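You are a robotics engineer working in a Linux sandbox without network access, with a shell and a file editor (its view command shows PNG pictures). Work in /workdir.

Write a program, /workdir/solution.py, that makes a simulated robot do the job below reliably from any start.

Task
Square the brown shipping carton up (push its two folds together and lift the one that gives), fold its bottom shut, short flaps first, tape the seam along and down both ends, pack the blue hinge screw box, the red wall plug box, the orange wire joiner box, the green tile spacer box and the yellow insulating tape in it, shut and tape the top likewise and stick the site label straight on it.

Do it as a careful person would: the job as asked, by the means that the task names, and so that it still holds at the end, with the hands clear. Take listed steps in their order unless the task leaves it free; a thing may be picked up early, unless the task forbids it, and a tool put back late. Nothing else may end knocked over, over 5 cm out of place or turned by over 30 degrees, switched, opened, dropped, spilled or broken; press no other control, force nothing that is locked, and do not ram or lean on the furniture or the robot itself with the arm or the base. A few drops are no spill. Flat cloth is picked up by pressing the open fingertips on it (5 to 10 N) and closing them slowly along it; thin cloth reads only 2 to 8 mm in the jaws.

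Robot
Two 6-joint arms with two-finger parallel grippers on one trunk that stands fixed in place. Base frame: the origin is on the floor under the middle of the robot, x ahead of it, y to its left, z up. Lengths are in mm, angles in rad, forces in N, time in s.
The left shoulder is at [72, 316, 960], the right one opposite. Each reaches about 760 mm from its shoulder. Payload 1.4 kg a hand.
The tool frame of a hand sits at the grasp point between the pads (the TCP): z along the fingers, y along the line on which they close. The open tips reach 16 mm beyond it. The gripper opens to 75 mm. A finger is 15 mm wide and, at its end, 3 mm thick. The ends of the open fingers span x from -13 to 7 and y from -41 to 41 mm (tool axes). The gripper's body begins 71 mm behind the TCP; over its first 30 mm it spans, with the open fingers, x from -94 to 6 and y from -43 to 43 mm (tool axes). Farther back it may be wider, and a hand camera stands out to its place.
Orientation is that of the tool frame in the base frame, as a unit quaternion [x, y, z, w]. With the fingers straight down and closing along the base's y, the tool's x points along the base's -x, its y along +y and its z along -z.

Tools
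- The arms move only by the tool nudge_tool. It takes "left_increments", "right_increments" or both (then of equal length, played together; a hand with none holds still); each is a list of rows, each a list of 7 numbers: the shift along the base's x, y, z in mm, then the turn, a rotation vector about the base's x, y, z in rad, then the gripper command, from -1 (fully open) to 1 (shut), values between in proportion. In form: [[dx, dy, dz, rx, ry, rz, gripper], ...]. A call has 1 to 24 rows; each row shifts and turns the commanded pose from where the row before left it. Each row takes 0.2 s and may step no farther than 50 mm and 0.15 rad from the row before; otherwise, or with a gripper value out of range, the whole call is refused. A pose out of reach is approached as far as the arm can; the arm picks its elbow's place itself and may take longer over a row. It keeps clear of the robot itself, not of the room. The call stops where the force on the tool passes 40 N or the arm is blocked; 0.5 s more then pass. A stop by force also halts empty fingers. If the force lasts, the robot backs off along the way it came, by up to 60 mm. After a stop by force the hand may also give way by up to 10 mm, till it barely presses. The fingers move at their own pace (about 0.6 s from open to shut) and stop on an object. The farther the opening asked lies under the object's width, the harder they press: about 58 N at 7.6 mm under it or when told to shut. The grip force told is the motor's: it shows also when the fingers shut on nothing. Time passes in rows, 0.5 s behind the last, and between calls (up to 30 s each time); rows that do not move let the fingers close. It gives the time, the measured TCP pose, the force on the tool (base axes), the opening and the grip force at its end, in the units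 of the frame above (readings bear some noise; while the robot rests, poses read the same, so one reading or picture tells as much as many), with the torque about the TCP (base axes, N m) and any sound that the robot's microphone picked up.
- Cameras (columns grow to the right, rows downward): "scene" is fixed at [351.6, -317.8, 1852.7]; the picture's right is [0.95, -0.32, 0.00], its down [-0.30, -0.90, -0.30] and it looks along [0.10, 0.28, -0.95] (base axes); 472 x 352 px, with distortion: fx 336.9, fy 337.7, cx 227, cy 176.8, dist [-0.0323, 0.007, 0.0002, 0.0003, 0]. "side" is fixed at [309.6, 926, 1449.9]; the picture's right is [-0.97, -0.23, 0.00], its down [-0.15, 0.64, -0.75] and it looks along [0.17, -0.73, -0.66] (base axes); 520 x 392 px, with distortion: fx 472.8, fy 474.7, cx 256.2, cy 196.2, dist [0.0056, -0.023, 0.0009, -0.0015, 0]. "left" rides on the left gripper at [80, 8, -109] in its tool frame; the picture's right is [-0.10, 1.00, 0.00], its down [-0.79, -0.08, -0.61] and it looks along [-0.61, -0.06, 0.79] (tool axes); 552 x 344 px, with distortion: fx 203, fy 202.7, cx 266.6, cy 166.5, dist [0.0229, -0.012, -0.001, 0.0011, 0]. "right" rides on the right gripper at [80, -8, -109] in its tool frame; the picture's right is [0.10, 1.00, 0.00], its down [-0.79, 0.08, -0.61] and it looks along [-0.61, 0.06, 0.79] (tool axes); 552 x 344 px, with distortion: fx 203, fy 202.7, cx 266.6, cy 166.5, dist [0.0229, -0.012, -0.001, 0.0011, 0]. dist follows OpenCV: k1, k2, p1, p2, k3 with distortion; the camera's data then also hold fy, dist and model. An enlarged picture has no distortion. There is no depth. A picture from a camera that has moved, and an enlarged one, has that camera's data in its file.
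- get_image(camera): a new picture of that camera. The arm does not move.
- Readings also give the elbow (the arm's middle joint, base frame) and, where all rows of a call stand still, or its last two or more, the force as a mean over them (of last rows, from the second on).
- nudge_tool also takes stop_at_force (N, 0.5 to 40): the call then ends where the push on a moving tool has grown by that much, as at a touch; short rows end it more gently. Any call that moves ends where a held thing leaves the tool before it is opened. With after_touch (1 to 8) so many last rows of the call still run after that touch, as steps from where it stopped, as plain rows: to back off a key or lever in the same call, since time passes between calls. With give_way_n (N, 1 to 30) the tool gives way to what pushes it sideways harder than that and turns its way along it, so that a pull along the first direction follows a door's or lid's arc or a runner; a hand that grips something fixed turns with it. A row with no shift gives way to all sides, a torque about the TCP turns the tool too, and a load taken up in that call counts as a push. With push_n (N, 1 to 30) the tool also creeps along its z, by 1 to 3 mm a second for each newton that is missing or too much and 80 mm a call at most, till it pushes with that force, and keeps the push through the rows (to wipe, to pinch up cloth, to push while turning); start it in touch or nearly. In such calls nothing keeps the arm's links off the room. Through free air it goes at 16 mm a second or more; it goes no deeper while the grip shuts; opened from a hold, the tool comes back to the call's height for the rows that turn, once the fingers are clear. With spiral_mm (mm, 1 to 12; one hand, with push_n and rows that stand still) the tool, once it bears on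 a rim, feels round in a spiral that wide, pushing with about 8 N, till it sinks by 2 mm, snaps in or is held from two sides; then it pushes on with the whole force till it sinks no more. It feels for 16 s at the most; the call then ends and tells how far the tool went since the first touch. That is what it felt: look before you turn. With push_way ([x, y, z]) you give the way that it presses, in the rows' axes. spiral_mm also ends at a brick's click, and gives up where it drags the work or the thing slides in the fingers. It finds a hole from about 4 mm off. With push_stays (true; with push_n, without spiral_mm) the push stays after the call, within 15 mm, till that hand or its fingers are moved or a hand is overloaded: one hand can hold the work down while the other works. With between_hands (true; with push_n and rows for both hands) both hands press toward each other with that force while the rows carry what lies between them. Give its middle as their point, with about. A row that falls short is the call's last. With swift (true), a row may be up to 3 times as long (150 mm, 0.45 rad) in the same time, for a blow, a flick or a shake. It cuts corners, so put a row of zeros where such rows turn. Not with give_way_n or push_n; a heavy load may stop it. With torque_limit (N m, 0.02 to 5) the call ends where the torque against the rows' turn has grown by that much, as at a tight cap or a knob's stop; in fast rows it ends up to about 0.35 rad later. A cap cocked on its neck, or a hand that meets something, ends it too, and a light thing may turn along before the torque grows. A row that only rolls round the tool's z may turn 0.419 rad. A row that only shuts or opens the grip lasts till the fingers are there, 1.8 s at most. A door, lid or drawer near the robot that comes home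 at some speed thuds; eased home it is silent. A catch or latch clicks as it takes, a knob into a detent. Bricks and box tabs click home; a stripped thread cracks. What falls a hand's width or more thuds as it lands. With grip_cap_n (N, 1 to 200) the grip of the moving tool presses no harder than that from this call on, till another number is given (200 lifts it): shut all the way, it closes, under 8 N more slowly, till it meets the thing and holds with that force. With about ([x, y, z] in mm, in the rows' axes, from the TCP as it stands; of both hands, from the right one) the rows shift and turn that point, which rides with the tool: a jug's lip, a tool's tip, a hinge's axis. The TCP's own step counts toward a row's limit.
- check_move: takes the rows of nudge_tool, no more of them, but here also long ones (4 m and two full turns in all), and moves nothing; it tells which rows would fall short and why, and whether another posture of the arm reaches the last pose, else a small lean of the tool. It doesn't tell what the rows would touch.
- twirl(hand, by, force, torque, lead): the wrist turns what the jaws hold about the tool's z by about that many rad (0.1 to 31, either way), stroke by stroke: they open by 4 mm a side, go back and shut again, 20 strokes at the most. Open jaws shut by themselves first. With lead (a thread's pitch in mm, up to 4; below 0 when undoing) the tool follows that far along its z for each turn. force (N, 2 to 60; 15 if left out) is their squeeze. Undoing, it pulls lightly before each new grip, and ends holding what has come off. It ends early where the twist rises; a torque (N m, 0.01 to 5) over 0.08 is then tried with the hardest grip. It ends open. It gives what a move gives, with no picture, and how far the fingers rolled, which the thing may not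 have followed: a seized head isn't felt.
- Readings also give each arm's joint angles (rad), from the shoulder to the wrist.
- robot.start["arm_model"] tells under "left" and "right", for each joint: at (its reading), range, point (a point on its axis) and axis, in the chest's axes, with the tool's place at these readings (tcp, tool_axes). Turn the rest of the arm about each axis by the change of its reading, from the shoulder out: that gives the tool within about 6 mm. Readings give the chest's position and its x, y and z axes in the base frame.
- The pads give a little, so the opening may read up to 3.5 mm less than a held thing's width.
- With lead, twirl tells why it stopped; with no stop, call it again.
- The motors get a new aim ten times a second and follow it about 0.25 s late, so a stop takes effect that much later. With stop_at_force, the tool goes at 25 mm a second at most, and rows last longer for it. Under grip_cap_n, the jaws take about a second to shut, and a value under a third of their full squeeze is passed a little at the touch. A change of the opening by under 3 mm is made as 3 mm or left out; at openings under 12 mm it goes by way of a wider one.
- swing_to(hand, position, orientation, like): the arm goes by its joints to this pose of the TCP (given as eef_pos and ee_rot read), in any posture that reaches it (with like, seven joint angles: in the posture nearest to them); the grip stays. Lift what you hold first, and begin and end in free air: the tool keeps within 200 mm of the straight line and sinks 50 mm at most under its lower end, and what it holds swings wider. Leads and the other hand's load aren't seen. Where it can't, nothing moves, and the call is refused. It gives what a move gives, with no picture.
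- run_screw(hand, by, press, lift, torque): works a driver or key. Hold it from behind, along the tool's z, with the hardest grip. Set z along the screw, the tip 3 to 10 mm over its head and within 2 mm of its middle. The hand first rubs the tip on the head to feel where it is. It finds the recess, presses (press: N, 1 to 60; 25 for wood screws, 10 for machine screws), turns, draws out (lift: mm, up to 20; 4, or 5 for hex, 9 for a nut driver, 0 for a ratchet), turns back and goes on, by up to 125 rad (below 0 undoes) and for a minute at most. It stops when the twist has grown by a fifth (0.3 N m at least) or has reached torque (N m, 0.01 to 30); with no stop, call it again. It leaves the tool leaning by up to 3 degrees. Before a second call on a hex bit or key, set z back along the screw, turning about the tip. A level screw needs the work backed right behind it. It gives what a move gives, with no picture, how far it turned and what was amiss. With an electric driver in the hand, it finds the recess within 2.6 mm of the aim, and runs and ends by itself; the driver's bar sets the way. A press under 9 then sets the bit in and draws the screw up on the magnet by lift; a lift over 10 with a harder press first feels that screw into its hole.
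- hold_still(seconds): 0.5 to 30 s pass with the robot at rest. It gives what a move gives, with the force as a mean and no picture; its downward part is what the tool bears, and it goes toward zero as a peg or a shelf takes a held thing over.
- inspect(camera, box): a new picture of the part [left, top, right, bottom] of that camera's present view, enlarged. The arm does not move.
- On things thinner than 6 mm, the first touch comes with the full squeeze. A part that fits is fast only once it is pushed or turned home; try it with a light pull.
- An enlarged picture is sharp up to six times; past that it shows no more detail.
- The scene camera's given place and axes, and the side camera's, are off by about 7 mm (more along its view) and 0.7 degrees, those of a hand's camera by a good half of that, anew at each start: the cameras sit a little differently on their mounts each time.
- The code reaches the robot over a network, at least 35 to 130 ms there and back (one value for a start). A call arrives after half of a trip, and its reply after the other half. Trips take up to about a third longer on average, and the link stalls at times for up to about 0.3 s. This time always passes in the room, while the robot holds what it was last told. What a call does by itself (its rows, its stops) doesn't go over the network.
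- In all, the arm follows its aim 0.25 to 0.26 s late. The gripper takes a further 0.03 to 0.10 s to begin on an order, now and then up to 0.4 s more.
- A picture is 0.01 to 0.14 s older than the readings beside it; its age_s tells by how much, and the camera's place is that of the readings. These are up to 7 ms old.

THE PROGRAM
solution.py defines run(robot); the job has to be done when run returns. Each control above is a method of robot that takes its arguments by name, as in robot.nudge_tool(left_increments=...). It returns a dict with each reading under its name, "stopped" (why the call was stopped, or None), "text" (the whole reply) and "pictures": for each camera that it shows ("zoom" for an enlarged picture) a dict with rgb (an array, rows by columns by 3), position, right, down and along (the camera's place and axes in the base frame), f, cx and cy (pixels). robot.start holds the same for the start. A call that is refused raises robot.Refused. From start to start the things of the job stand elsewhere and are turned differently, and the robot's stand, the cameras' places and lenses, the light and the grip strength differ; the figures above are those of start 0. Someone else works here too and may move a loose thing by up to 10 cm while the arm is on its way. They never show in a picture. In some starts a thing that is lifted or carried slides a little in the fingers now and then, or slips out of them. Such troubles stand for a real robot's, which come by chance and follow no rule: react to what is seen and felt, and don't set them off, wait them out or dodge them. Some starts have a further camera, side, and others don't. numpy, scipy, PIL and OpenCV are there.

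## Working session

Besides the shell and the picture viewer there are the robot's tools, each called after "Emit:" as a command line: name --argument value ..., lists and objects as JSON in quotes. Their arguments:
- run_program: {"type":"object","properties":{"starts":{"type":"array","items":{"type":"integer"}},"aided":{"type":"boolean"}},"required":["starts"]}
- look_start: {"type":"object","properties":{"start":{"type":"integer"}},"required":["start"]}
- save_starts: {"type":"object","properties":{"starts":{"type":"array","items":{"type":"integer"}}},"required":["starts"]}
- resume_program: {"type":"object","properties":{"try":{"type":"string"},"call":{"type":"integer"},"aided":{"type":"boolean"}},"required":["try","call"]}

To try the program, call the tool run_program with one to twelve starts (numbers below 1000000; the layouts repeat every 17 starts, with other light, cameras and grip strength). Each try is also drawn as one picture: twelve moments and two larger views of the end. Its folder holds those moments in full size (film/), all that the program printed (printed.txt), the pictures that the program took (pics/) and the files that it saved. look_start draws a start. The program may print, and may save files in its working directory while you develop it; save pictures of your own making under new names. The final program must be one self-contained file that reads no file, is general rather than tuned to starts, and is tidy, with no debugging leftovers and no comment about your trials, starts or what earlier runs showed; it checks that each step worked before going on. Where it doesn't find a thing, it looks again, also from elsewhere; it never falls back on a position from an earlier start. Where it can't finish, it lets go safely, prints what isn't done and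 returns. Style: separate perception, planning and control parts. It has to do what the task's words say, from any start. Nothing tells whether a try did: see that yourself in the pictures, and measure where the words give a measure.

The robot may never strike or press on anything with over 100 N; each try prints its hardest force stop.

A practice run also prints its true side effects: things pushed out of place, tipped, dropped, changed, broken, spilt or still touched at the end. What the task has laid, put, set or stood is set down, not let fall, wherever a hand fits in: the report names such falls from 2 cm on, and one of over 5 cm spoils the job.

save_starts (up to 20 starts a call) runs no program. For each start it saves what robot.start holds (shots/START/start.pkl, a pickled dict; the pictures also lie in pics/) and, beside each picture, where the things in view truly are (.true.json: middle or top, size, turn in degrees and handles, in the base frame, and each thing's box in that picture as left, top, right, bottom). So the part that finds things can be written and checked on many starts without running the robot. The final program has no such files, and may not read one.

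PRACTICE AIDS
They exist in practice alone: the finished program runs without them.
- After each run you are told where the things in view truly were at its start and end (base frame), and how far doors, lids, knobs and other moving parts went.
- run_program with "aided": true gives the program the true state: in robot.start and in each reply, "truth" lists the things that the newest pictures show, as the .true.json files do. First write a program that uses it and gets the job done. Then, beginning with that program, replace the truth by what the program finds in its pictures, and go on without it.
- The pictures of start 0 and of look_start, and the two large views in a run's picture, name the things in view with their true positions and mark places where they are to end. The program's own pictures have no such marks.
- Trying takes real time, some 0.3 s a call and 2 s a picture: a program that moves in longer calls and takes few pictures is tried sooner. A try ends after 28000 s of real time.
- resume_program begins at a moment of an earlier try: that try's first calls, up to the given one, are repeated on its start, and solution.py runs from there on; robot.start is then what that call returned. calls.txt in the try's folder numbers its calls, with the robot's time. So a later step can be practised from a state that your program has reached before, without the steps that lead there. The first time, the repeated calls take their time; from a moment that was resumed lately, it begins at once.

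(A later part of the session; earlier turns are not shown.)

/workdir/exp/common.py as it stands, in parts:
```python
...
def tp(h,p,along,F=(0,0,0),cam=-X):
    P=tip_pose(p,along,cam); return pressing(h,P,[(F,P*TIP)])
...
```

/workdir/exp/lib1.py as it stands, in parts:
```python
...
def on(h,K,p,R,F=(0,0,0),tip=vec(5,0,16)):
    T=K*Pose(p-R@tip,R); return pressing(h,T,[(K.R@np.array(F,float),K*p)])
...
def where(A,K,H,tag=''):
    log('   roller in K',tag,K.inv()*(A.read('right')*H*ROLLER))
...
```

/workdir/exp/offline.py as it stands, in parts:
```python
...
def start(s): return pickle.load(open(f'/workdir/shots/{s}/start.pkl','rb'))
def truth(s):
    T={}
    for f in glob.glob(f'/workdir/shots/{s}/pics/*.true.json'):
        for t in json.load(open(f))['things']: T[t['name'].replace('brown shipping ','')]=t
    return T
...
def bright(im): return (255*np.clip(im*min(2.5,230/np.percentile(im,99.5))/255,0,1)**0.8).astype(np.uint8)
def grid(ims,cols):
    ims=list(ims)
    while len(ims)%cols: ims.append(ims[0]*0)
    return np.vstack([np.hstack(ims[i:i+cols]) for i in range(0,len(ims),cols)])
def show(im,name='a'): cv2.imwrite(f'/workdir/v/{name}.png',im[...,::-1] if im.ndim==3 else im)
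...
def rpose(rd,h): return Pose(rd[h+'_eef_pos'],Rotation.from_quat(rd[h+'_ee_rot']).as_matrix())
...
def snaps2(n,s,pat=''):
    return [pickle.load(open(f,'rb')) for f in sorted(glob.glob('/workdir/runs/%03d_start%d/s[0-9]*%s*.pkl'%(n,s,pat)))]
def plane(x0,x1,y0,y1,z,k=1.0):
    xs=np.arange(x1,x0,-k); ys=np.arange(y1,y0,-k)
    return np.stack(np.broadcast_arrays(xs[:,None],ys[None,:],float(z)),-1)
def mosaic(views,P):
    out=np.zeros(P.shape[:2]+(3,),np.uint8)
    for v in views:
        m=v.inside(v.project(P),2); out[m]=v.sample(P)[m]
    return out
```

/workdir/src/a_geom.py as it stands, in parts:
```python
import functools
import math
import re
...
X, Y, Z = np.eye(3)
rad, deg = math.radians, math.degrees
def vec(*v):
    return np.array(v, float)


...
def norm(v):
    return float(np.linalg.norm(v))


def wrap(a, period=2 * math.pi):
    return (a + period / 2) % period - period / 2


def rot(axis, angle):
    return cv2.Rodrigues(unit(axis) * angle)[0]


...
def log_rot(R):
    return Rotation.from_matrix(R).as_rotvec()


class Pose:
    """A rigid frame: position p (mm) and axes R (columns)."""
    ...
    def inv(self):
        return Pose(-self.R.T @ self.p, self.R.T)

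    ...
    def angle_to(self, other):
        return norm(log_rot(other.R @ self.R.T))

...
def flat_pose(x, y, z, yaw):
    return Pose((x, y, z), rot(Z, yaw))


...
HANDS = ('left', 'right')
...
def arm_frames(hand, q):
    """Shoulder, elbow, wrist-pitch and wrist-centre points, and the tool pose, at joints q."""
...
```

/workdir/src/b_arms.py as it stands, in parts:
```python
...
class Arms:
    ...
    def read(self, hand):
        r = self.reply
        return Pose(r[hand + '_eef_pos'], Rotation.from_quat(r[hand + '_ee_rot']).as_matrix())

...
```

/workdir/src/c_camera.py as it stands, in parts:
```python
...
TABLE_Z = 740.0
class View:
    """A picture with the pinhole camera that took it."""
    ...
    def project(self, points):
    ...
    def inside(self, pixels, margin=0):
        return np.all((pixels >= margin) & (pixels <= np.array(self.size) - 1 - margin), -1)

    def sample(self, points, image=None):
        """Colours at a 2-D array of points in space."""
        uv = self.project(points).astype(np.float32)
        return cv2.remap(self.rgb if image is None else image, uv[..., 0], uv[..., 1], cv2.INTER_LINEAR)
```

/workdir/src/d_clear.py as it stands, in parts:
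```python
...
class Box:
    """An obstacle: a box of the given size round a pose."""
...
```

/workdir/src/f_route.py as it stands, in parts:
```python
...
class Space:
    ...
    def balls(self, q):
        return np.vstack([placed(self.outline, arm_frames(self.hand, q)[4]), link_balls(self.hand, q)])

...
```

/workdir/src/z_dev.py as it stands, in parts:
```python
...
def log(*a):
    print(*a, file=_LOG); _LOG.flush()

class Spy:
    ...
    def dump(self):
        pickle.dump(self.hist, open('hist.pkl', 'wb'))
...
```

```bash
cd /workdir; python3 - <<'E'
exec(open('exp/offline.py').read())
T=truth(8)
for k,t in T.items(): print(k,{a:b for a,b in t.items() if a not in('name','box')})
E
ls runs | tail -20; ls runs/057_start8 | head; cat runs/057_start8/printed.txt | head -30
```

```text
carton {'centre': [470.0, 0.0, 742.0], 'size': [240.0, 101.0, 4.0], 'yaw': -90.0, 'tilt': 0, 'foot_top_z': [740.0, 743.0]}
blue hinge screw box {'centre': [334.0, 324.0, 759.0], 'size': [90.0, 52.0, 38.0], 'yaw': 128.0, 'tilt': 0, 'foot_top_z': [740.0, 778.0]}
carton inside {'top': [425.0, 0.0, 828.0], 'size': [228.0, 158.0], 'yaw': -90.0}
red wall plug box {'centre': [338.0, 191.0, 760.0], 'size': [95.0, 55.0, 40.0], 'yaw': 36.0, 'tilt': 0, 'foot_top_z': [740.0, 780.0]}
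orange wire joiner box {'centre': [647.0, 234.0, 758.0], 'size': [75.0, 48.0, 36.0], 'yaw': 154.0, 'tilt': 0, 'foot_top_z': [740.0, 776.0]}
green tile spacer box {'centre': [455.0, 246.0, 757.0], 'size': [85.0, 54.0, 34.0], 'yaw': -9.0, 'tilt': 0, 'foot_top_z': [740.0, 774.0]}
yellow insulating tape {'centre': [480.0, 332.0, 749.0], 'size': [56.0, 56.0, 19.0], 'yaw': 23.0, 'tilt': 0, 'foot_top_z': [740.0, 759.0]}
site label {'centre': [390.0, -515.0, 815.0], 'size': [76.0, 114.0, 0.0], 'yaw': -90.0, 'tilt': 0, 'foot_top_z': [814.0, 816.0]}
carton back bottom flap {'centre': [376.0, -170.0, 752.0], 'handles': [[341.0, -209.0, 752.0]], 'moves': 'turns', 'axis': [0.0, -1.0, 0.0], 'pivot': [419.0, -170.0, 752.0], 'now': 0.0, 'shut_open': [90.0, 0.0]}
carton front bottom flap {'centre': [376.0, 0.0, 742.0], 'handles': [[341.0, 39.0, 742.0]], 'moves': 'turns', 'axis': [0.0, 1.0, 0.0], 'pivot': [419.0, 0.0, 742.0], 'now': 0.0, 'shut_open': [90.0, 0.0]}
carton back wall {'centre': [470.0, -170.0, 752.0], 'moves': 'turns', 'axis': [-1.0, 0.0, 0.0], 'pivot': [470.0, -290.0, 750.0], 'now': 178.0, 'shut_open': [90.0, 0.0]}
carton left bottom flap {'centre': [380.0, 35.0, 749.0], 'handles': [[345.0, 8.0, 750.0]], 'moves': 'turns', 'axis': [0.0, -1.0, 0.03], 'pivot': [423.0, 35.0, 749.0], 'now': 0.0, 'shut_open': [90.0, 0.0]}
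carton left wall {'centre': [470.0, 35.0, 749.0], 'moves': 'turns', 'axis': [-1.0, 0.0, 0.0], 'pivot': [470.0, -50.0, 750.0], 'now': 2.0, 'shut_open': [90.0, 0.0]}
carton back top flap {'centre': [564.0, -170.0, 752.0], 'handles': [[599.0, -170.0, 752.0]], 'moves': 'turns', 'axis': [0.0, 1.0, 0.0], 'pivot': [521.0, -170.0, 752.0], 'now': 0.0, 'shut_open': [90.0, 0.0]}
carton right top flap {'centre': [560.0, -205.0, 745.0], 'handles': [[595.0, -205.0, 745.0]], 'moves': 'turns', 'axis': [0.0, -1.0, 0.03], 'pivot': [517.0, -205.0, 745.0], 'now': -0.0, 'shut_open': [90.0, 0.0]}
carton left top flap {'centre': [560.0, 35.0, 749.0], 'handles': [[595.0, 35.0, 749.0]], 'moves': 'turns', 'axis': [0.0, 1.0, -0.03], 'pivot': [517.0, 35.0, 749.0], 'now': 0.0, 'shut_open': [90.0, 0.0]}
041_start8
042_start8
043_start8
044_start8
045_start8
046_start8
047_start8
048_start8
049_start8
050_start8
051_start8
052_start8
053_start8
054_start8
055_start8
056_start8
057_start13
057_start2
057_start3
057_start8
calls.txt
film
film.png
hist.pkl
log.txt
pics
printed.txt
s001_whole_scene.pkl
s001_whole_scene.png
s002_tile_scene.pkl
```

```bash
cd /workdir; python3 - <<'E'
exec(open('exp/offline.py').read())
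ims=[]
for s in (8,2,13,3):
    S=snaps2(57,s,'whole')+snaps2(57,s,'tile'); views=[View(p[0]) for p in S]
    P=plane(150,950,-700,600,740,1.6)
    ims.append(bright(mosaic(views,P)))
show(grid(ims,2))
import glob
zs=set()
for f in glob.glob('shots/*/start.pkl'):
    s=int(f.split('/')[1]); T=truth(s); st=start(s)
    zs.add((T['carton']['foot_top_z'][0] if 'carton' in T else None))
    if s in (0,1,2,3,1001,50011):
        for h in HANDS:
            q=np.delete(st[h+'_joint angles'],2); F=arm_frames(h,q)[4]; R=rpose(st,h); print(s,h,F.p-R.p,deg(F.angle_to(R)),st['chest position'] if 'chest position' in st else '')
print(zs)
E
```

```text
3 left [ 0.3 -0.2  0.3] 0.1610793566698032 [0.0, 0.0, 960.0]
3 right [-0.3 -0.3 -0.1] 0.13845174501013818 [0.0, 0.0, 960.0]
2 left [ 0.4 -0.4  0. ] 0.1796905037131636 [0.1, 0.2, 959.9]
2 right [ 0.1 -0.2  0. ] 0.07924329332198249 [0.1, 0.2, 959.9]
50011 left [-0.2 -0.  -0.1] 0.07362120177715287 [0.1, 0.0, 959.9]
50011 right [-0.  -0.4  0.1] 0.03301419780864737 [0.1, 0.0, 959.9]
1001 left [-0.5  0.2 -0. ] 0.12627298561066258 [-0.0, 0.1, 959.9]
1001 right [-0.1  0.   0.3] 0.11760647330670217 [-0.0, 0.1, 959.9]
0 left [ 0.4 -0.2 -0. ] 0.09719867267175317 [0.2, 0.1, 960.3]
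0 right [0.  0.1 0.4] 0.07374456244040496 [0.2, 0.1, 960.3]
1 left [-0.3 -0.   0.1] 0.10887621928765547 [0.2, -0.1, 959.8]
1 right [-0.   0.4  0.3] 0.12099732089065637 [0.2, -0.1, 959.8]
{None, 740.0}
```

View /workdir/v/a.png

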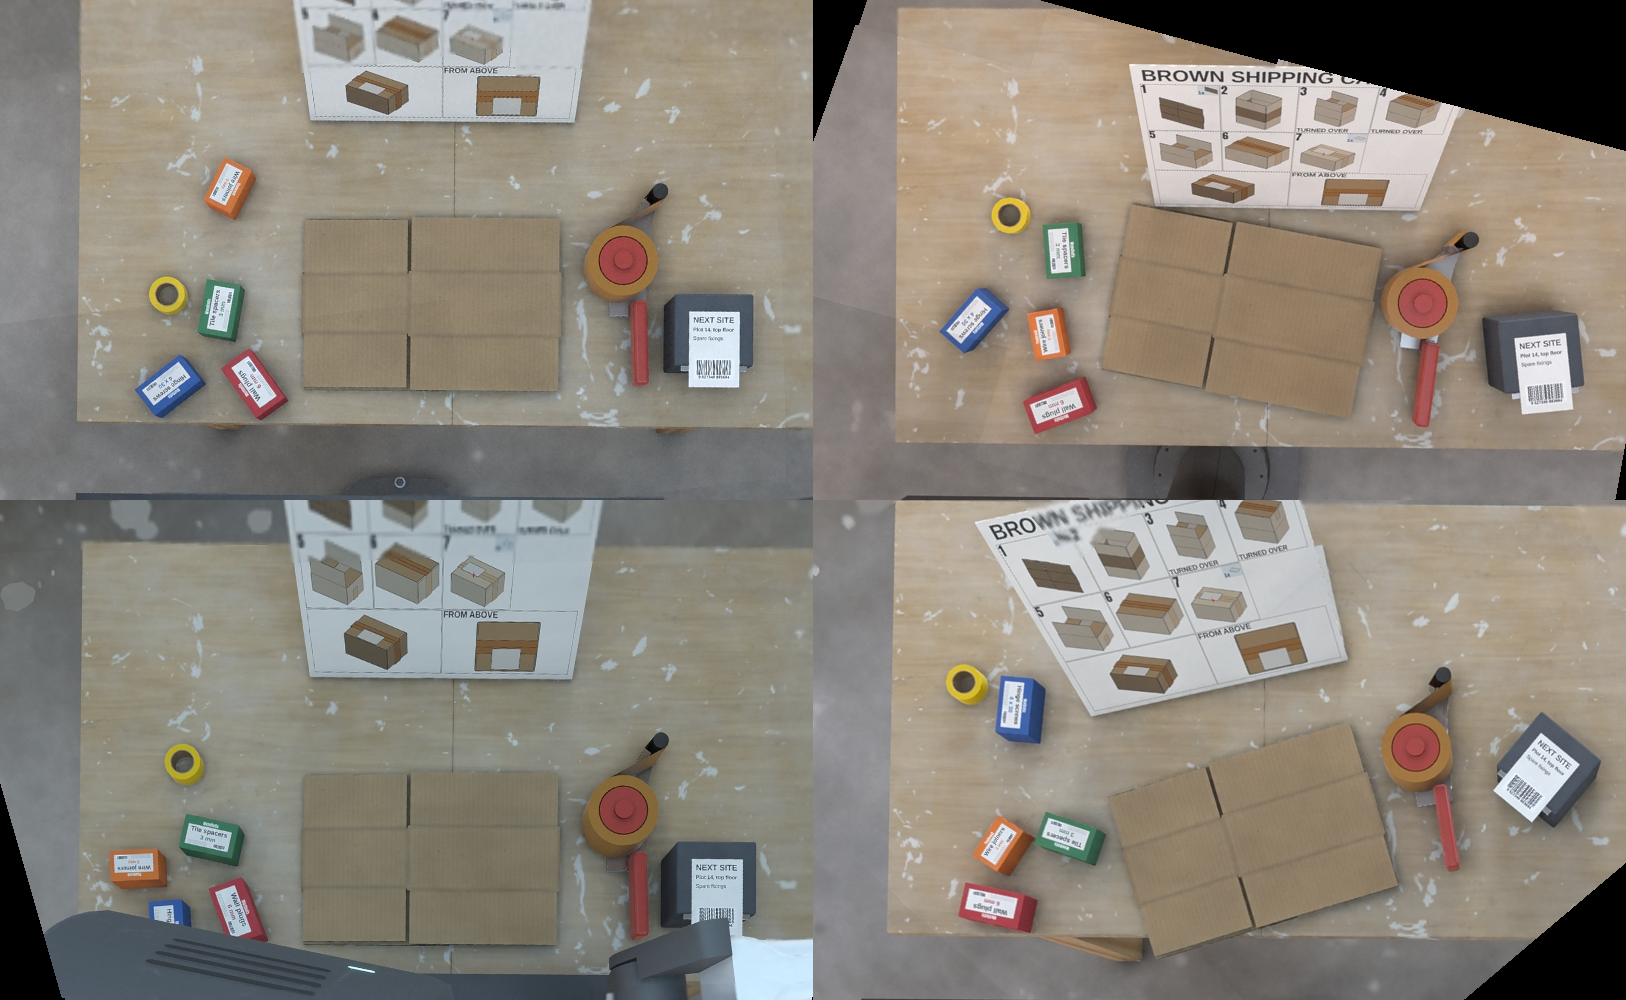

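```bash
cd /workdir; python3 - <<'E'
exec(open('exp/offline.py').read())
ims=[]
for s in (0,1,2,3,4,5):
    st=start(s)
    for h in HANDS:
        v=View(st['pictures'][h]); T=rpose(st,h); M=T.inv()*v.pose
        print(s,h,M.p,np.degrees(log_rot(M.R)),v.K[0,0],v.K[:2,2],v.size)
        im=cv2.resize(bright(v.rgb),None,fx=3,fy=3,interpolation=cv2.INTER_CUBIC)
        for y in (-37.5,37.5,-40.5,40.5):
            for x in(-13,7,-9,4):
                u=(v.project(T*vec(x,y,16))+.5)*3; cv2.circle(im,tuple(u.round().astype(int)),2,(255,0,0) if x in(-13,7) else (0,255,0),-1)
        c=(v.project(T*vec(0,0,16))*3).astype(int)
        ims.append(im[c[1]-70:c[1]+130,c[0]-260:c[0]+260])
show(grid(ims,3))
E
```

```text
0 left [  80.3    7.8 -109.3] [-28.5 -31.4  91.7] 203.0 [266.6 166.5] (552, 344)
0 right [  79.6   -6.8 -109.2] [-30.5 -27.7  81.1] 203.0 [266.6 166.5] (552, 344)
1 left [  80.4    7.9 -109.5] [-28.5 -31.4  91.8] 203.0 [266.6 166.5] (552, 344)
1 right [  79.    -7.6 -109. ] [-30.7 -27.8  81.2] 203.0 [266.6 166.5] (552, 344)
2 left [  80.2    7.9 -109.2] [-28.3 -31.4  91.8] 203.0 [266.6 166.5] (552, 344)
2 right [  80.2   -7.2 -109.1] [-30.4 -27.6  81.1] 203.0 [266.6 166.5] (552, 344)
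3 left [  80.4    7.8 -109.1] [-28.4 -31.4  91.8] 203.0 [266.6 166.5] (552, 344)
3 right [  79.3   -7.3 -109.2] [-30.5 -27.8  81.2] 203.0 [266.6 166.5] (552, 344)
4 left [  80.5    8.2 -109.2] [-28.5 -31.4  91.8] 203.0 [266.6 166.5] (552, 344)
4 right [  79.5   -6.5 -108.8] [-30.7 -27.8  81.1] 203.0 [266.6 166.5] (552, 344)
5 left [  80.1    8.1 -109. ] [-28.5 -31.3  91.8] 203.0 [266.6 166.5] (552, 344)
5 right [  78.7   -7.9 -109.3] [-30.6 -27.6  81.1] 203.0 [266.6 166.5] (552, 344)
```

View /workdir/v/a.png

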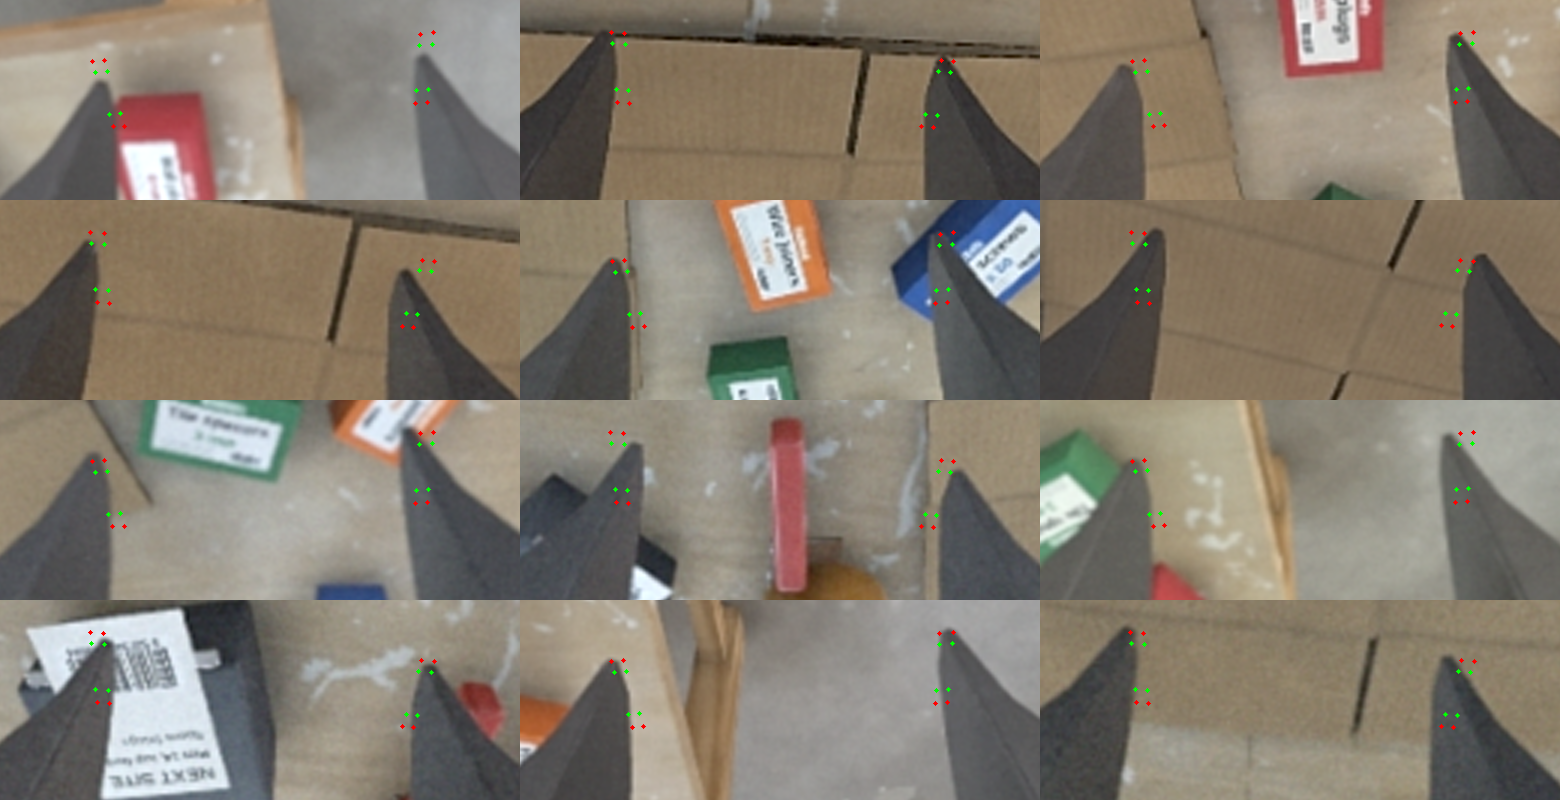

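```bash
cd /workdir
mkdir -p old && cp -r src old/src3 && cp exp/lib1.py exp/common.py old/
python3 - <<'E'
exec(open('/workdir/exp/offline.py').read())
for s in (8,2,3):
    T=truth(s)
    for k in T:
        if not k.startswith('carton ') and 'box' not in k: print(s,k,{a:b for a,b in T[k].items() if a not in('name','box')})
S=snaps2(57,8,'tile'); views=[View(p[0]) for p in S]
ims=[]
for z in (769,798): ims.append(bright(mosaic(views,plane(300,700,-640,-280,z,0.5))))
show(grid(ims,2))
print(views[0].pose.p)
E
```

```text
8 carton {'centre': [470.0, 0.0, 742.0], 'size': [240.0, 101.0, 4.0], 'yaw': -90.0, 'tilt': 0, 'foot_top_z': [740.0, 743.0]}
8 yellow insulating tape {'centre': [480.0, 332.0, 749.0], 'size': [56.0, 56.0, 19.0], 'yaw': 23.0, 'tilt': 0, 'foot_top_z': [740.0, 759.0]}
8 site label {'centre': [390.0, -515.0, 815.0], 'size': [76.0, 114.0, 0.0], 'yaw': -90.0, 'tilt': 0, 'foot_top_z': [814.0, 816.0]}
2 carton {'centre': [465.0, 7.0, 742.0], 'size': [240.0, 101.0, 4.0], 'yaw': -100.0, 'tilt': 0, 'foot_top_z': [740.0, 743.0]}
2 yellow insulating tape {'centre': [597.0, 291.0, 749.0], 'size': [56.0, 56.0, 19.0], 'yaw': 1.0, 'tilt': 0, 'foot_top_z': [740.0, 759.0]}
2 site label {'centre': [363.0, -529.0, 815.0], 'size': [76.0, 114.0, 0.0], 'yaw': -84.0, 'tilt': 0, 'foot_top_z': [814.0, 816.0]}
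3 carton {'centre': [405.0, -25.0, 742.0], 'size': [240.0, 101.0, 4.0], 'yaw': -73.0, 'tilt': 0, 'foot_top_z': [740.0, 743.0]}
3 yellow insulating tape {'centre': [676.0, 352.0, 749.0], 'size': [56.0, 56.0, 19.0], 'yaw': 29.0, 'tilt': 0, 'foot_top_z': [740.0, 759.0]}
3 site label {'centre': [512.0, -556.0, 815.0], 'size': [76.0, 114.0, 0.0], 'yaw': -129.0, 'tilt': 0, 'foot_top_z': [814.0, 816.0]}
3 red tape gun {'centre': [530.0, -385.0, 769.0], 'size': [307.0, 125.0, 58.0], 'yaw': 10.0, 'tilt': 0, 'foot_top_z': [740.0, 798.0], 'handles': [[441.0, -418.0, 769.0]]}
[ 126.1 -104.6 2221.9]
```

View /workdir/v/a.png

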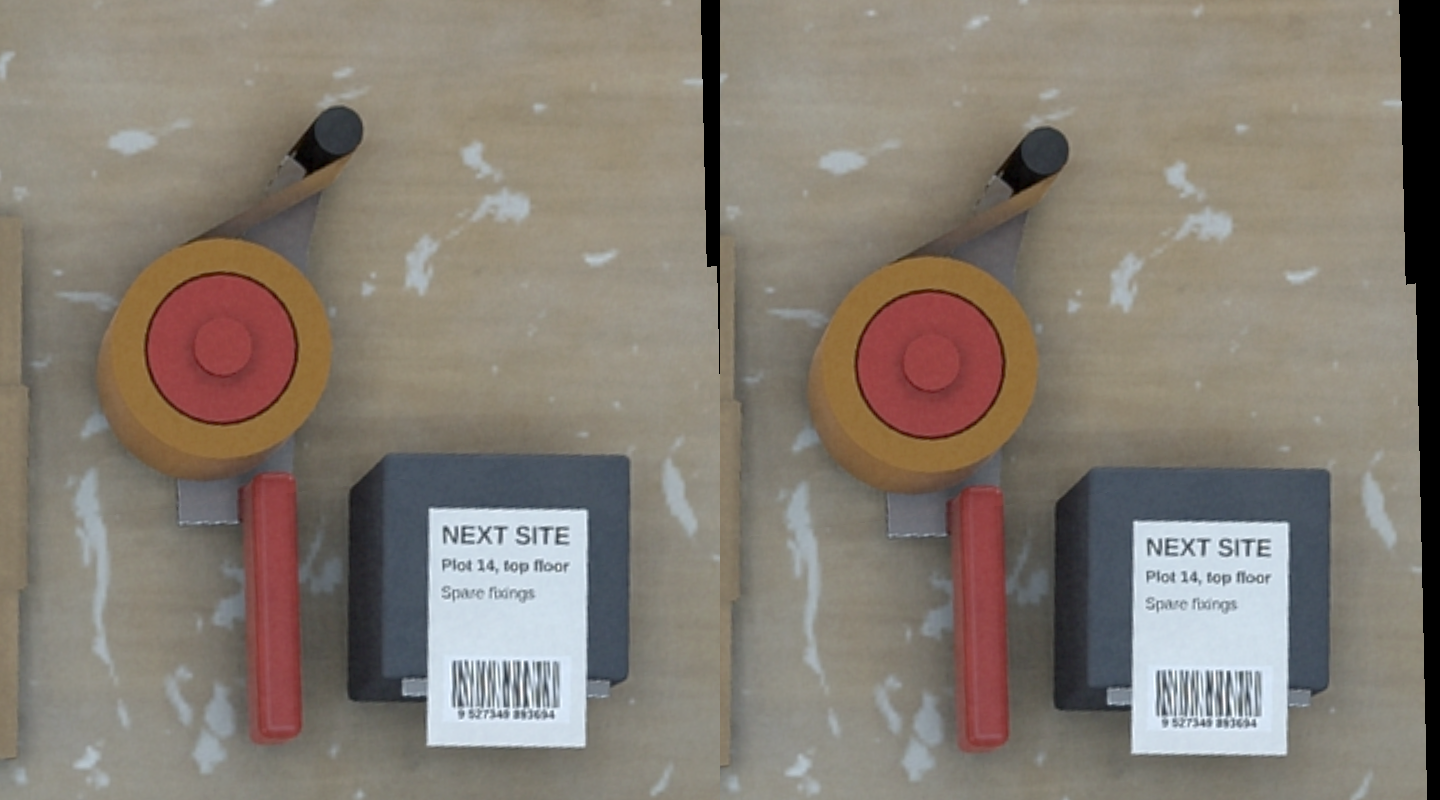

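```bash
cd /workdir; cat > src/e_model.py <<'E'


# ======================================================================================
# The things of the job
# ======================================================================================
CARD = 3.5                            # thickness of the carton's board
HALF_L, HALF_W = 121.75, 86.75        # from the carton's middle to the mid-planes of its walls
LONG_HINGE, SHORT_HINGE = 51.0, 47.0  # from the carton's middle to the flap creases
FLAP = 86.0
TOP, END, FLANK = LONG_HINGE + CARD / 2, HALF_L + CARD / 2, HALF_W + CARD / 2
FLAT_TOP = 753.5                      # height of the flat carton's upper face
UP, FOLDED = (0, 0, 0, 0), (90, 90, 90, 90)


class Carton:
    """The carton in its own frame: x across the seam, y along it, z toward the flaps that are worked on.

    Flap angles are in degrees, in the order near, far, left, right; shear is the short walls' slant.
    """

    def __init__(self, pose, upper=UP, lower=UP, shear=0.0):
        self.pose, self.upper, self.lower, self.shear = pose, tuple(upper), tuple(lower), shear

    def but(self, **changes):
        return Carton(**{**vars(self), **changes})

    def boxes(self):
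        across = rot(Z, self.shear) @ X
        walls = ((-HALF_W * across, -X, HALF_L, LONG_HINGE), (HALF_W * across, X, HALF_L, LONG_HINGE),
                 (HALF_L * Y, np.cross(Z, across), HALF_W, SHORT_HINGE), (-HALF_L * Y, np.cross(across, Z), HALF_W, SHORT_HINGE))
        boxes = []
        for (middle, out, span, hinge), upper, lower in zip(walls, self.upper, self.lower):
            axes = np.column_stack([out, np.cross(Z, out), Z])
            boxes.append(Box(self.pose * Pose(middle, axes), (CARD, 2 * span + CARD, 2 * hinge)))
            for up, angle in ((1, upper), (-1, lower)):
                R = axes @ rot(Y, -up * rad(angle))
                boxes.append(Box(self.pose * Pose(middle + up * hinge * Z + R @ (up * FLAP / 2 * Z), R), (CARD, 2 * span - 8, FLAP)))
        return boxes


def flat_carton_boxes(pose):
    """The upper layer of the flat carton, round the middle of the slot between its two panels."""
    boxes = []
    for y, z, length, hinge in ((85, -4.5, 170, SHORT_HINGE), (-120, -CARD / 2, 240, LONG_HINGE)):
        boxes.append(Box(pose * Pose((0, y, z)), (2 * hinge, length, CARD)))
        boxes += [Box(pose * Pose((s * (hinge + FLAP / 2), y, z)), (FLAP, length - 5, CARD)) for s in (-1, 1)]
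    return boxes


def corners(size):
    return np.array([[x, y, z] for x in (-1, 1) for y in (-1, 1) for z in (-1, 1)]) * np.array(size, float) / 2


def ring(centre, radius):
    turn = np.linspace(0, 2 * math.pi, 32, endpoint=False)
    return np.array(centre, float) + radius * np.column_stack([np.cos(turn), np.sin(turn), 0 * turn])


Goods = collections.namedtuple('Goods', 'name size hue round')
GOODS = (Goods('blue hinge screw box', (90, 52, 38), (100, 125, 115), False),
         Goods('red wall plug box', (95, 55, 40), (-10, 4, 100), False),
         Goods('orange wire joiner box', (75, 48, 36), (5, 16, 135), False),
         Goods('green tile spacer box', (85, 54, 34), (50, 95, 60), False),
         Goods('yellow insulating tape', (56, 56, 19), (18, 36, 135), True))

# The tape gun's frame sits in the middle of its handle: x toward the roller, z along the roll's axis.
GUN_Z, GUN_WEIGHT, GUN_RED = 769.0, 3.9, (-8, 7, 100)
HANDLE, HUB, HUB_RADIUS = (130, 22, 28), vec(136, 25, 26), 36.0
ROLLER, GUN_MASS_CENTRE, GUN_TOE = vec(235, -33, 0), vec(115, 15, 0), vec(245, 0, -29)

# The label's frame has x along it, away from the free end that overhangs the feeder.
LABEL, LABEL_Z = (114, 76, 0.2), 815.0
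FEEDER = Box(Pose((26, 0, -38)), (120, 118, 75))
E
sed -i 's/^import functools$/import collections\nimport functools/' src/a_geom.py
cat > src/g_see.py <<'E'


# ======================================================================================
# Perception: things on the table, by their coloured outlines
# ======================================================================================
DIRECTIONS = ring((0, 0, 0), 1)[:, :2]


def disc(radius):
    return cv2.getStructuringElement(cv2.MORPH_ELLIPSE, (2 * round(radius) + 1,) * 2)


class Chart:
    """Pictures taken from one place, laid flat on a level: columns run along x and rows along y."""

    def __init__(self, views, low, high, z, step=1.25):
        self.eye, self.low, self.z, self.step = views[0].pose.p, np.array(low, float), z, step
        x, y = np.meshgrid(np.arange(low[0], high[0], step), np.arange(low[1], high[1], step))
        self.points = np.dstack([x, y, np.full_like(x, z)])
        self.paint(views)

    def paint(self, views):
        self.rgb = np.zeros(self.points.shape, np.uint8)
        for view in views:
            colours, seen = view.sample(self.points)
            self.rgb[seen] = colours[seen]
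        self.hsv = cv2.cvtColor(cv2.GaussianBlur(self.rgb, (0, 0), 0.8), cv2.COLOR_RGB2HSV).astype(int)

    def coloured(self, low, high, saturation):
        hue = (self.hsv[..., 0] - low) % 180
        return (hue <= high - low) & (self.hsv[..., 1] >= saturation) & (self.hsv[..., 2] > 25)

    def patches(self, mask, least, close=3.0, thin=2.0):
        """Convex outlines (x, y) of the mask's patches of at least that area, the largest first."""
        mask = cv2.morphologyEx(mask.astype(np.uint8), cv2.MORPH_CLOSE, disc(close / self.step))
        cv2.drawContours(mask, cv2.findContours(mask, cv2.RETR_EXTERNAL, cv2.CHAIN_APPROX_SIMPLE)[0], -1, 1, cv2.FILLED)
        mask = cv2.morphologyEx(mask, cv2.MORPH_OPEN, disc(thin / self.step))
        hulls = [cv2.convexHull(c) for c in cv2.findContours(mask, cv2.RETR_EXTERNAL, cv2.CHAIN_APPROX_SIMPLE)[0]]
        hulls = [(self.low + self.step * h[:, 0]).astype(np.float32) for h in hulls]
        return sorted((h for h in hulls if cv2.contourArea(h) >= least), key=cv2.contourArea, reverse=True)

    def shadow(self, points):
        """Where points in space show on the chart."""
        return self.eye[:2] + (points - self.eye)[..., :2] * ((self.z - self.eye[2]) / (points[..., 2:] - self.eye[2]))

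    def fit(self, pairs, z, yaws):
        """The level pose that lays each shape's outline on its patch, and the misfit in mm."""
        reach = [(patch @ DIRECTIONS.T).max(0) for _, patch in pairs]

        def misfit(x):
            pose = flat_pose(x[0], x[1], z, x[2] / 50)
            gaps = np.concatenate([(self.shadow(pose * shape) @ DIRECTIONS.T).max(0) - r for (shape, _), r in zip(pairs, reach)])
            return gaps - np.clip(np.median(gaps), -1.5, 1.5)

        best = min((least_squares(misfit, [*pairs[0][1].mean(0), 50 * yaw], loss='cauchy') for yaw in yaws), key=lambda r: r.cost)
        return flat_pose(best.x[0], best.x[1], z, best.x[2] / 50), float(np.sqrt(np.mean(best.fun ** 2)))


Sighting = collections.namedtuple('Sighting', 'pose misfit')
NOT_SEEN = Sighting(None, math.inf)


def best_of(fits):
    return min((Sighting(*f) for f in fits), key=lambda s: s.misfit, default=NOT_SEEN)


def long_way(patch):
    _, (a, b), angle = cv2.minAreaRect(patch)
    return rad(angle if a > b else angle + 90)


def find_goods(chart, goods, foot=TABLE_Z):
    length, width, height = goods.size
    shape = np.vstack([ring((0, 0, s * height / 2), length / 2) for s in (-1, 1)]) if goods.round else corners(goods.size)
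    patches = [p for p in chart.patches(chart.coloured(*goods.hue), 0.3 * length * width) if cv2.contourArea(p) < 3.5 * length * width]
    return best_of(chart.fit([(shape, p)], foot + height / 2, long_way(p) + (vec(0) if goods.round else vec(0, -0.6, 0.6, 1.57)))
                   for p in patches[:5])


def find_gun(chart):
    patches = chart.patches(chart.coloured(*GUN_RED), 1500, close=1.5)[:6]
    fits = []
    for handle, hub in itertools.permutations(patches, 2):
        way = np.subtract(cv2.minAreaRect(hub)[0], cv2.minAreaRect(handle)[0])
        if abs(norm(way) - norm(HUB[:2])) < 45:
            fits.append(chart.fit([(corners(HANDLE), handle), (ring(HUB, HUB_RADIUS), hub)], GUN_Z, [math.atan2(way[1], way[0]) - 0.18]))
    return best_of(fits)


def find_label(chart):
    """The white label, on a chart at its own height; its fixed end is the one with the dark feeder behind it."""
    blue, area = cv2.GaussianBlur(chart.rgb[..., 2], (0, 0), 0.8), LABEL[0] * LABEL[1]
    patches = [p for level in range(70, 250, 15) for p in chart.patches(blue > level, 0.6 * area, close=4, thin=7)]
    patches = sorted(patches, key=lambda p: abs(cv2.contourArea(p) - area))[:8]
    found = best_of(chart.fit([(corners(vec(*LABEL) - (3, 3, 0)), p)], chart.z, [long_way(p)]) for p in patches)
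    if found.pose is None:
        return found
    beside = np.array([[x, y, 0] for x in (48, 56, 64) for y in (-48, 48)] + [[70, y, 0] for y in (-25, 0, 25)])
    ways = [found.pose, found.pose * Pose(R=rot(Z, math.pi))]
    pixels = [(((way * beside)[:, :2] - chart.low) / chart.step).astype(int).clip(0, np.array(blue.shape[::-1]) - 1) for way in ways]
    return Sighting(ways[int(np.argmin([chart.hsv[p[:, 1], p[:, 0], 2].mean() for p in pixels]))], found.misfit)


def find_board(chart):
    """The instruction board's foot, x pointing behind it, and its width; None if there is no such white sheet."""
    blue = chart.rgb[..., 2]
    table = np.median(blue[chart.coloured(8, 35, 30)])
    for patch in chart.patches((blue > 1.3 * table) & (chart.points[..., 0] > 480), 25000, close=6, thin=16)[:1]:
        outline = cv2.approxPolyDP(patch, 5, True)[:, 0].astype(float)
        sides = [(a, b) for a, b in zip(outline, np.roll(outline, 1, 0)) if abs(b[1] - a[1]) > 200]
        for a, b in sorted(sides, key=lambda s: s[0][0] + s[1][0])[:1]:
            return flat_pose(*(a + b) / 2, TABLE_Z, wrap(math.atan2(a[0] - b[0], b[1] - a[1]), math.pi)), norm(b - a) + 30
    return None


# ======================================================================================
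# Perception: the carton, by its edges
# ======================================================================================
def box_edges(boxes, piece):
    """The boxes' longer edges in short pieces: their two ends, and a point just outside each."""
    pieces = []
    for box in boxes:
        for a, b, c in ((0, 1, 2), (1, 2, 0), (2, 0, 1)):
            if box.half[a] > 10:
                cuts = np.linspace(-box.half[a], box.half[a], max(1, round(2 * box.half[a] / piece)) + 1)
                local = np.zeros((4, len(cuts) - 1, 3, 3))
                local[..., a] = np.column_stack([cuts[:-1], cuts[1:], (cuts[:-1] + cuts[1:]) / 2])
                local[..., b] = vec(1, 1, -1, -1)[:, None, None] * (box.half[b] + vec(0, 0, 0.4))
                local[..., c] = vec(1, -1, 1, -1)[:, None, None] * (box.half[c] + vec(0, 0, 0.4))
                pieces.append(box.pose * local.reshape(-1, 3, 3))
    return np.vstack(pieces)


def in_sight(eye, points, boxes, balls):
    """Which points neither the boxes nor the balls hide from the eye."""
    free = np.ones(len(points), bool)
    for box in boxes:
        start, way = (points - box.pose.p) @ box.pose.R, (eye - points) @ box.pose.R + 1e-9
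        ends = np.stack([(-box.half - start) / way, (box.half - start) / way])
        enter, leave = ends.min(0).max(1), ends.max(0).min(1)
        free &= (enter > leave) | (leave < 0) | (enter > 1)
    if balls is not None:
        far = np.linalg.norm(points - eye, axis=1)[:, None]
        offset = balls[:, :3] - eye
        along = (points - eye) / far @ offset.T
        free &= ~((along > 0) & (along < far) & ((offset ** 2).sum(1) - along ** 2 < (balls[:, 3] + 3) ** 2)).any(1)
    return free


def edge_profiles(view, ends, normals, reach):
    """For each piece of edge, how much of an edge the picture shows at each half pixel across it."""
    picture = cv2.GaussianBlur(np.log(view.rgb.astype(np.float32) + 10), (0, 0), 0.6)
    along = np.linspace(0.12, 0.88, 9)[:, None, None]
    across = np.arange(-2 * reach - 1, 2 * reach + 2)[:, None] / 2
    spots = (ends[:, None, None, 0] * (1 - along) + ends[:, None, None, 1] * along + normals[:, None, None] * across).astype(np.float32)
    rows = spots.reshape(-1, len(across), 2)
    colours = cv2.remap(picture, rows[..., 0], rows[..., 1], cv2.INTER_LINEAR, borderMode=cv2.BORDER_REPLICATE)
    colours = colours.reshape(*spots.shape[:3], 3)
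    slope = np.median(colours[:, :, 2:] - colours[:, :, :-2], axis=1)
    strength = np.abs(slope.mean(-1)) + np.abs(slope[..., 0] - slope[..., 2])
    return strength / (strength + 0.03)


def fit_edges(views, build, start, spread, hidden=None, piece=28.0):
    """Parameters for which the boxes that `build` makes of them lie on the pictures' edges.

    Also gives the share of the edges in sight that the pictures bear out.
    """
    x, start, spread = np.array(start, float), np.array(start, float), np.array(spread, float)
    rng = np.random.default_rng(0)
    for scale in (1.0, 0.4, 0.15, 0.05):
        boxes, tables, slopes = build(x), [], []
        pieces = box_edges(boxes, piece)
        nudged = [box_edges(build(x + d), piece)[:, 2] for d in np.diag(0.01 * spread)]
        for view in views:
            pixels = view.project(pieces)
            way = pixels[:, 1] - pixels[:, 0]
            length = np.linalg.norm(way, axis=1) + 1e-9
            keep = view.inside(pixels, 2).all(1) & (length > 5) & (pieces[:, 2, 2] > TABLE_Z - 2)
            keep &= ((pieces[:, 2] - view.pose.p) @ view.pose.R[:, 2] > 30) & in_sight(view.pose.p, pieces[:, 2], boxes, hidden)
            if keep.any():
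                normals = (way[:, ::-1] * (1, -1) / length[:, None])[keep]
                slope = scale * np.column_stack([((view.project(n[keep]) - pixels[keep, 2]) * normals).sum(1) * 100 for n in nudged])
                tables.append((view, pixels[keep, :2], normals))
                slopes.append(slope)
        if not tables:
            return x, 0.0
        slopes = np.vstack(slopes)
        reach = int(min(120, 8 + 2.5 * np.linalg.norm(slopes, axis=1).max()))
        profiles = np.vstack([edge_profiles(*t, reach) for t in tables])
        mean, deviation, rows = np.zeros(len(x)), np.ones(len(x)), np.arange(len(profiles))
        for _ in range(12):
            blur = max(0.6, 0.25 * np.median(np.linalg.norm(slopes * deviation, axis=1)))
            table = cv2.GaussianBlur(profiles, (0, 1), 2 * blur) - cv2.blur(profiles, (int(16 * blur) + 25, 1))
            trials = mean + deviation * rng.normal(size=(2500, len(x)))
            columns = np.clip(2 * (trials @ slopes.T + reach), 0, 4 * reach).round().astype(int)
            score = table[rows, columns].mean(1) - 0.001 * (((x + scale * spread * trials - start) / spread) ** 2).sum(1)
            elite = trials[np.argsort(score)[-60:]]
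            mean, deviation = elite.mean(0), 0.3 * deviation + 0.7 * elite.std(0)
        x = x + scale * spread * mean
    near = np.clip(2 * (slopes @ mean + reach)[:, None] + np.arange(-2, 3), 0, 4 * reach).round().astype(int)
    return x, float(np.mean(profiles[rows[:, None], near].max(1) > 0.3))


def find_flat_carton(chart, views, hidden=None):
    """The flat carton: its two dark slots give the first guess, its edges the pose."""
    grey = np.log(chart.rgb.mean(-1, dtype=np.float32) + 10)
    card = cv2.blur(chart.coloured(8, 30, 45).astype(np.float32), (21, 21)) > 0.6
    dark = cv2.blur(np.minimum(cv2.morphologyEx(grey, cv2.MORPH_BLACKHAT, disc(6 / chart.step)), 0.5) * card, (3, 3))
    along = np.arange(-132, 133, 6)
    weights = np.where(np.abs(along) > 51, 1.0, -0.7)
    guesses = []
    for yaw in np.radians(np.arange(-40, 41, 2)):
        shifts = np.outer(along / chart.step, (math.cos(yaw), math.sin(yaw))).round().astype(int)
        score = sum(w * np.roll(dark, -s[::-1], (0, 1)) for w, s in zip(weights, shifts))
        row, column = np.unravel_index(np.argmax(score), score.shape)
        guesses.append((score[row, column], (*chart.points[row, column, :2], yaw)))
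    guess = max(guesses)[1]
    x, share = fit_edges(views, lambda x: flat_carton_boxes(flat_pose(x[0], x[1], FLAT_TOP, x[2])), guess, (8, 4, 0.03), hidden)
    return flat_pose(x[0], x[1], FLAT_TOP, x[2]), share
E
sed -i 's/^import math$/import itertools\nimport math/' src/a_geom.py
python3 - <<'E'
import re
s=open('/workdir/src/c_camera.py').read()
i=s.index('    def sample(')
s=s[:i]+'''    def sample(self, points):
        """Colours at a 2-D array of points in space, and which of the points the picture shows."""
        pixels = self.project(points).astype(np.float32)
        seen = self.inside(pixels, 1) & ((points - self.pose.p) @ self.pose.R[:, 2] > 20)
        return cv2.remap(self.rgb, pixels[..., 0], pixels[..., 1], cv2.INTER_LINEAR), seen
'''
open('/workdir/src/c_camera.py','w').write(s)
s=open('/workdir/exp/offline.py').read()
s=s.replace("m=v.inside(v.project(P),2); out[m]=v.sample(P)[m]","c,m=v.sample(P); out[m]=c[m]")
s+='''
def draw_boxes(v,boxes,hidden=None,k=2,col=(0,255,0),im=None):
    if im is None: im=cv2.resize(bright(v.rgb),None,fx=k,fy=k,interpolation=cv2.INTER_CUBIC)
    P=box_edges(boxes,14); ok=in_sight(v.pose.p,P[:,2],boxes,hidden)
    for u in (v.project(P[ok,2])+.5)*k-.5: cv2.circle(im,(int(u[0]*8),int(u[1]*8)),8,col,-1,cv2.LINE_AA,3)
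    return im
'''
open('/workdir/exp/offline.py','w').write(s)
E
cat > exp/t_find.py <<'E'
exec(open('/workdir/exp/offline.py').read())
import time
def alltruth(s):
    T=truth(s)
    for p in snaps2(57,s): T.update(p[2]) if False else [T.setdefault(k,t) for k,t in p[2].items()]
    return T
OUT={}
for s in (8,3,13,2):
    S=snaps2(57,s,'whole')+snaps2(57,s,'tile'); views=[View(p[0]) for p in S]; T=alltruth(s); t0=time.time()
    ch=Chart(views,(150,-750),(950,650),755); obs=[]
    def rep(n,P,m,tp,ty,per=180):
        print('  %-24s err %s dyaw %.1f misfit %.2f'%(n,P.p[:2]-tp[:2],wrap(deg(P.yaw)-ty,per),m)); obs.append((n,P.p,np.array(tp,float),m))
    print(s,views[0].pose.p)
    for g in GOODS:
        f=find_goods(ch,g); rep(g.name,f.pose,f.misfit,T[g.name]['centre'],T[g.name]['yaw'])
    f=find_gun(ch); t=T['red tape gun']; rep('gun',f.pose,f.misfit,t['handles'][0],t['yaw'],360)
    f=find_label(Chart(views,(150,-750),(750,-200),LABEL_Z)); t=T['site label']; rep('label',f.pose,f.misfit,t['centre'],t['yaw']+90,360)
    b=find_board(ch); print('  board',b[0].p,deg(b[0].yaw),b[1])
    P,sh=find_flat_carton(Chart(views,(200,-400),(750,400),FLAT_TOP,2),views[1:]); t=T['carton']; C=flat_pose(*t['centre'],rad(t['yaw']+90))
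    rep('carton',P,sh,C*vec(0,-50,0),t['yaw']+90); print('  t %.1f'%(time.time()-t0)); OUT[s]=obs
    if s==3: show(grid([draw_boxes(v,flat_carton_boxes(P)) for v in views[2:4]],2))
pickle.dump(OUT,open('/tmp/found.pkl','wb'))
E
python3 exp/t_find.py
```

```text
8 [ 126.1 -104.6 2221.9]
  blue hinge screw box     err [-4.7 -2.1] dyaw 0.1 misfit 1.13
  red wall plug box        err [-5.9 -2.1] dyaw -0.7 misfit 0.74
  orange wire joiner box   err [-5.2 -5.4] dyaw -0.6 misfit 0.93
  green tile spacer box    err [-4.8 -3.4] dyaw -0.3 misfit 0.95
  yellow insulating tape   err [-4.4 -3.2] dyaw 10.8 misfit 0.29
  gun                      err [-5.9 -4.1] dyaw 0.9 misfit 5.89
  label                    err [-12.1  -4.6] dyaw -0.9 misfit 0.90
  board [ 751.2 -108.8  740. ] -0.3580939593235664 430.00781242370755
  carton                   err [-6.1 -4.3] dyaw -0.3 misfit 1.00
  t 1.5
3 [  35.  -515.8 2170.3]
  blue hinge screw box     err [-23.6  -1.4] dyaw 0.4 misfit 2.72
  red wall plug box        err [-22.6   2.7] dyaw -0.9 misfit 0.96
  orange wire joiner box   err [-23.3   0.6] dyaw -1.0 misfit 1.28
  green tile spacer box    err [-23.4   0.7] dyaw 0.3 misfit 1.60
  yellow insulating tape   err [-24.8  -3.6] dyaw -74.0 misfit 0.42
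  gun                      err [-34.9  -2.1] dyaw 1.0 misfit 7.10
  label                    err [-30.    1.5] dyaw -0.6 misfit 0.65
  board [643.8 -43.8 740. ] 11.73857120672232 423.2238548206352
  carton                   err [-24.3   2.3] dyaw -0.2 misfit 1.00
  t 1.6
13 [ -38.7  -90.5 1813. ]
  blue hinge screw box     err [68.4 -2.7] dyaw -7.1 misfit 31.53
  red wall plug box        err [ 5.4 -2.9] dyaw -1.6 misfit 7.60
  orange wire joiner box   err [ 7.3 -4.2] dyaw 0.2 misfit 1.20
  green tile spacer box    err [ 6.3 -4.4] dyaw -0.5 misfit 0.77
  yellow insulating tape   err [ 5.4 -5.9] dyaw 29.0 misfit 0.34
  gun                      err [5.8 2. ] dyaw 0.0 misfit 6.83
  label                    err [-102.1  -86.8] dyaw -89.9 misfit 4.16
  board [ 657.5 -106.9  740. ] -0.3614827716404886 426.2578863568522
  carton                   err [ 5.2 -2.6] dyaw -0.4 misfit 0.99
  t 1.4
2 [ 521.2  -83.6 1857.8]
  blue hinge screw box     err [ 9.4 -8. ] dyaw -1.7 misfit 2.70
  red wall plug box        err [ 8.6 -7.5] dyaw -1.7 misfit 0.71
  orange wire joiner box   err [ 8.3 -8.2] dyaw -1.1 misfit 0.74
  green tile spacer box    err [ 8.5 -8.4] dyaw -0.5 misfit 1.33
  yellow insulating tape   err [  8.2 -10.5] dyaw 32.8 misfit 0.29
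  gun                      err [-2.3 -8.2] dyaw 1.6 misfit 6.45
  label                    err [ 0.9 -7.2] dyaw -0.4 misfit 1.09
  board [ 611.9 -158.1  740. ] -2.3336464237635917 429.08097549244314
  carton                   err [ 4.7 -6.9] dyaw -0.6 misfit 1.00
  t 1.4
```

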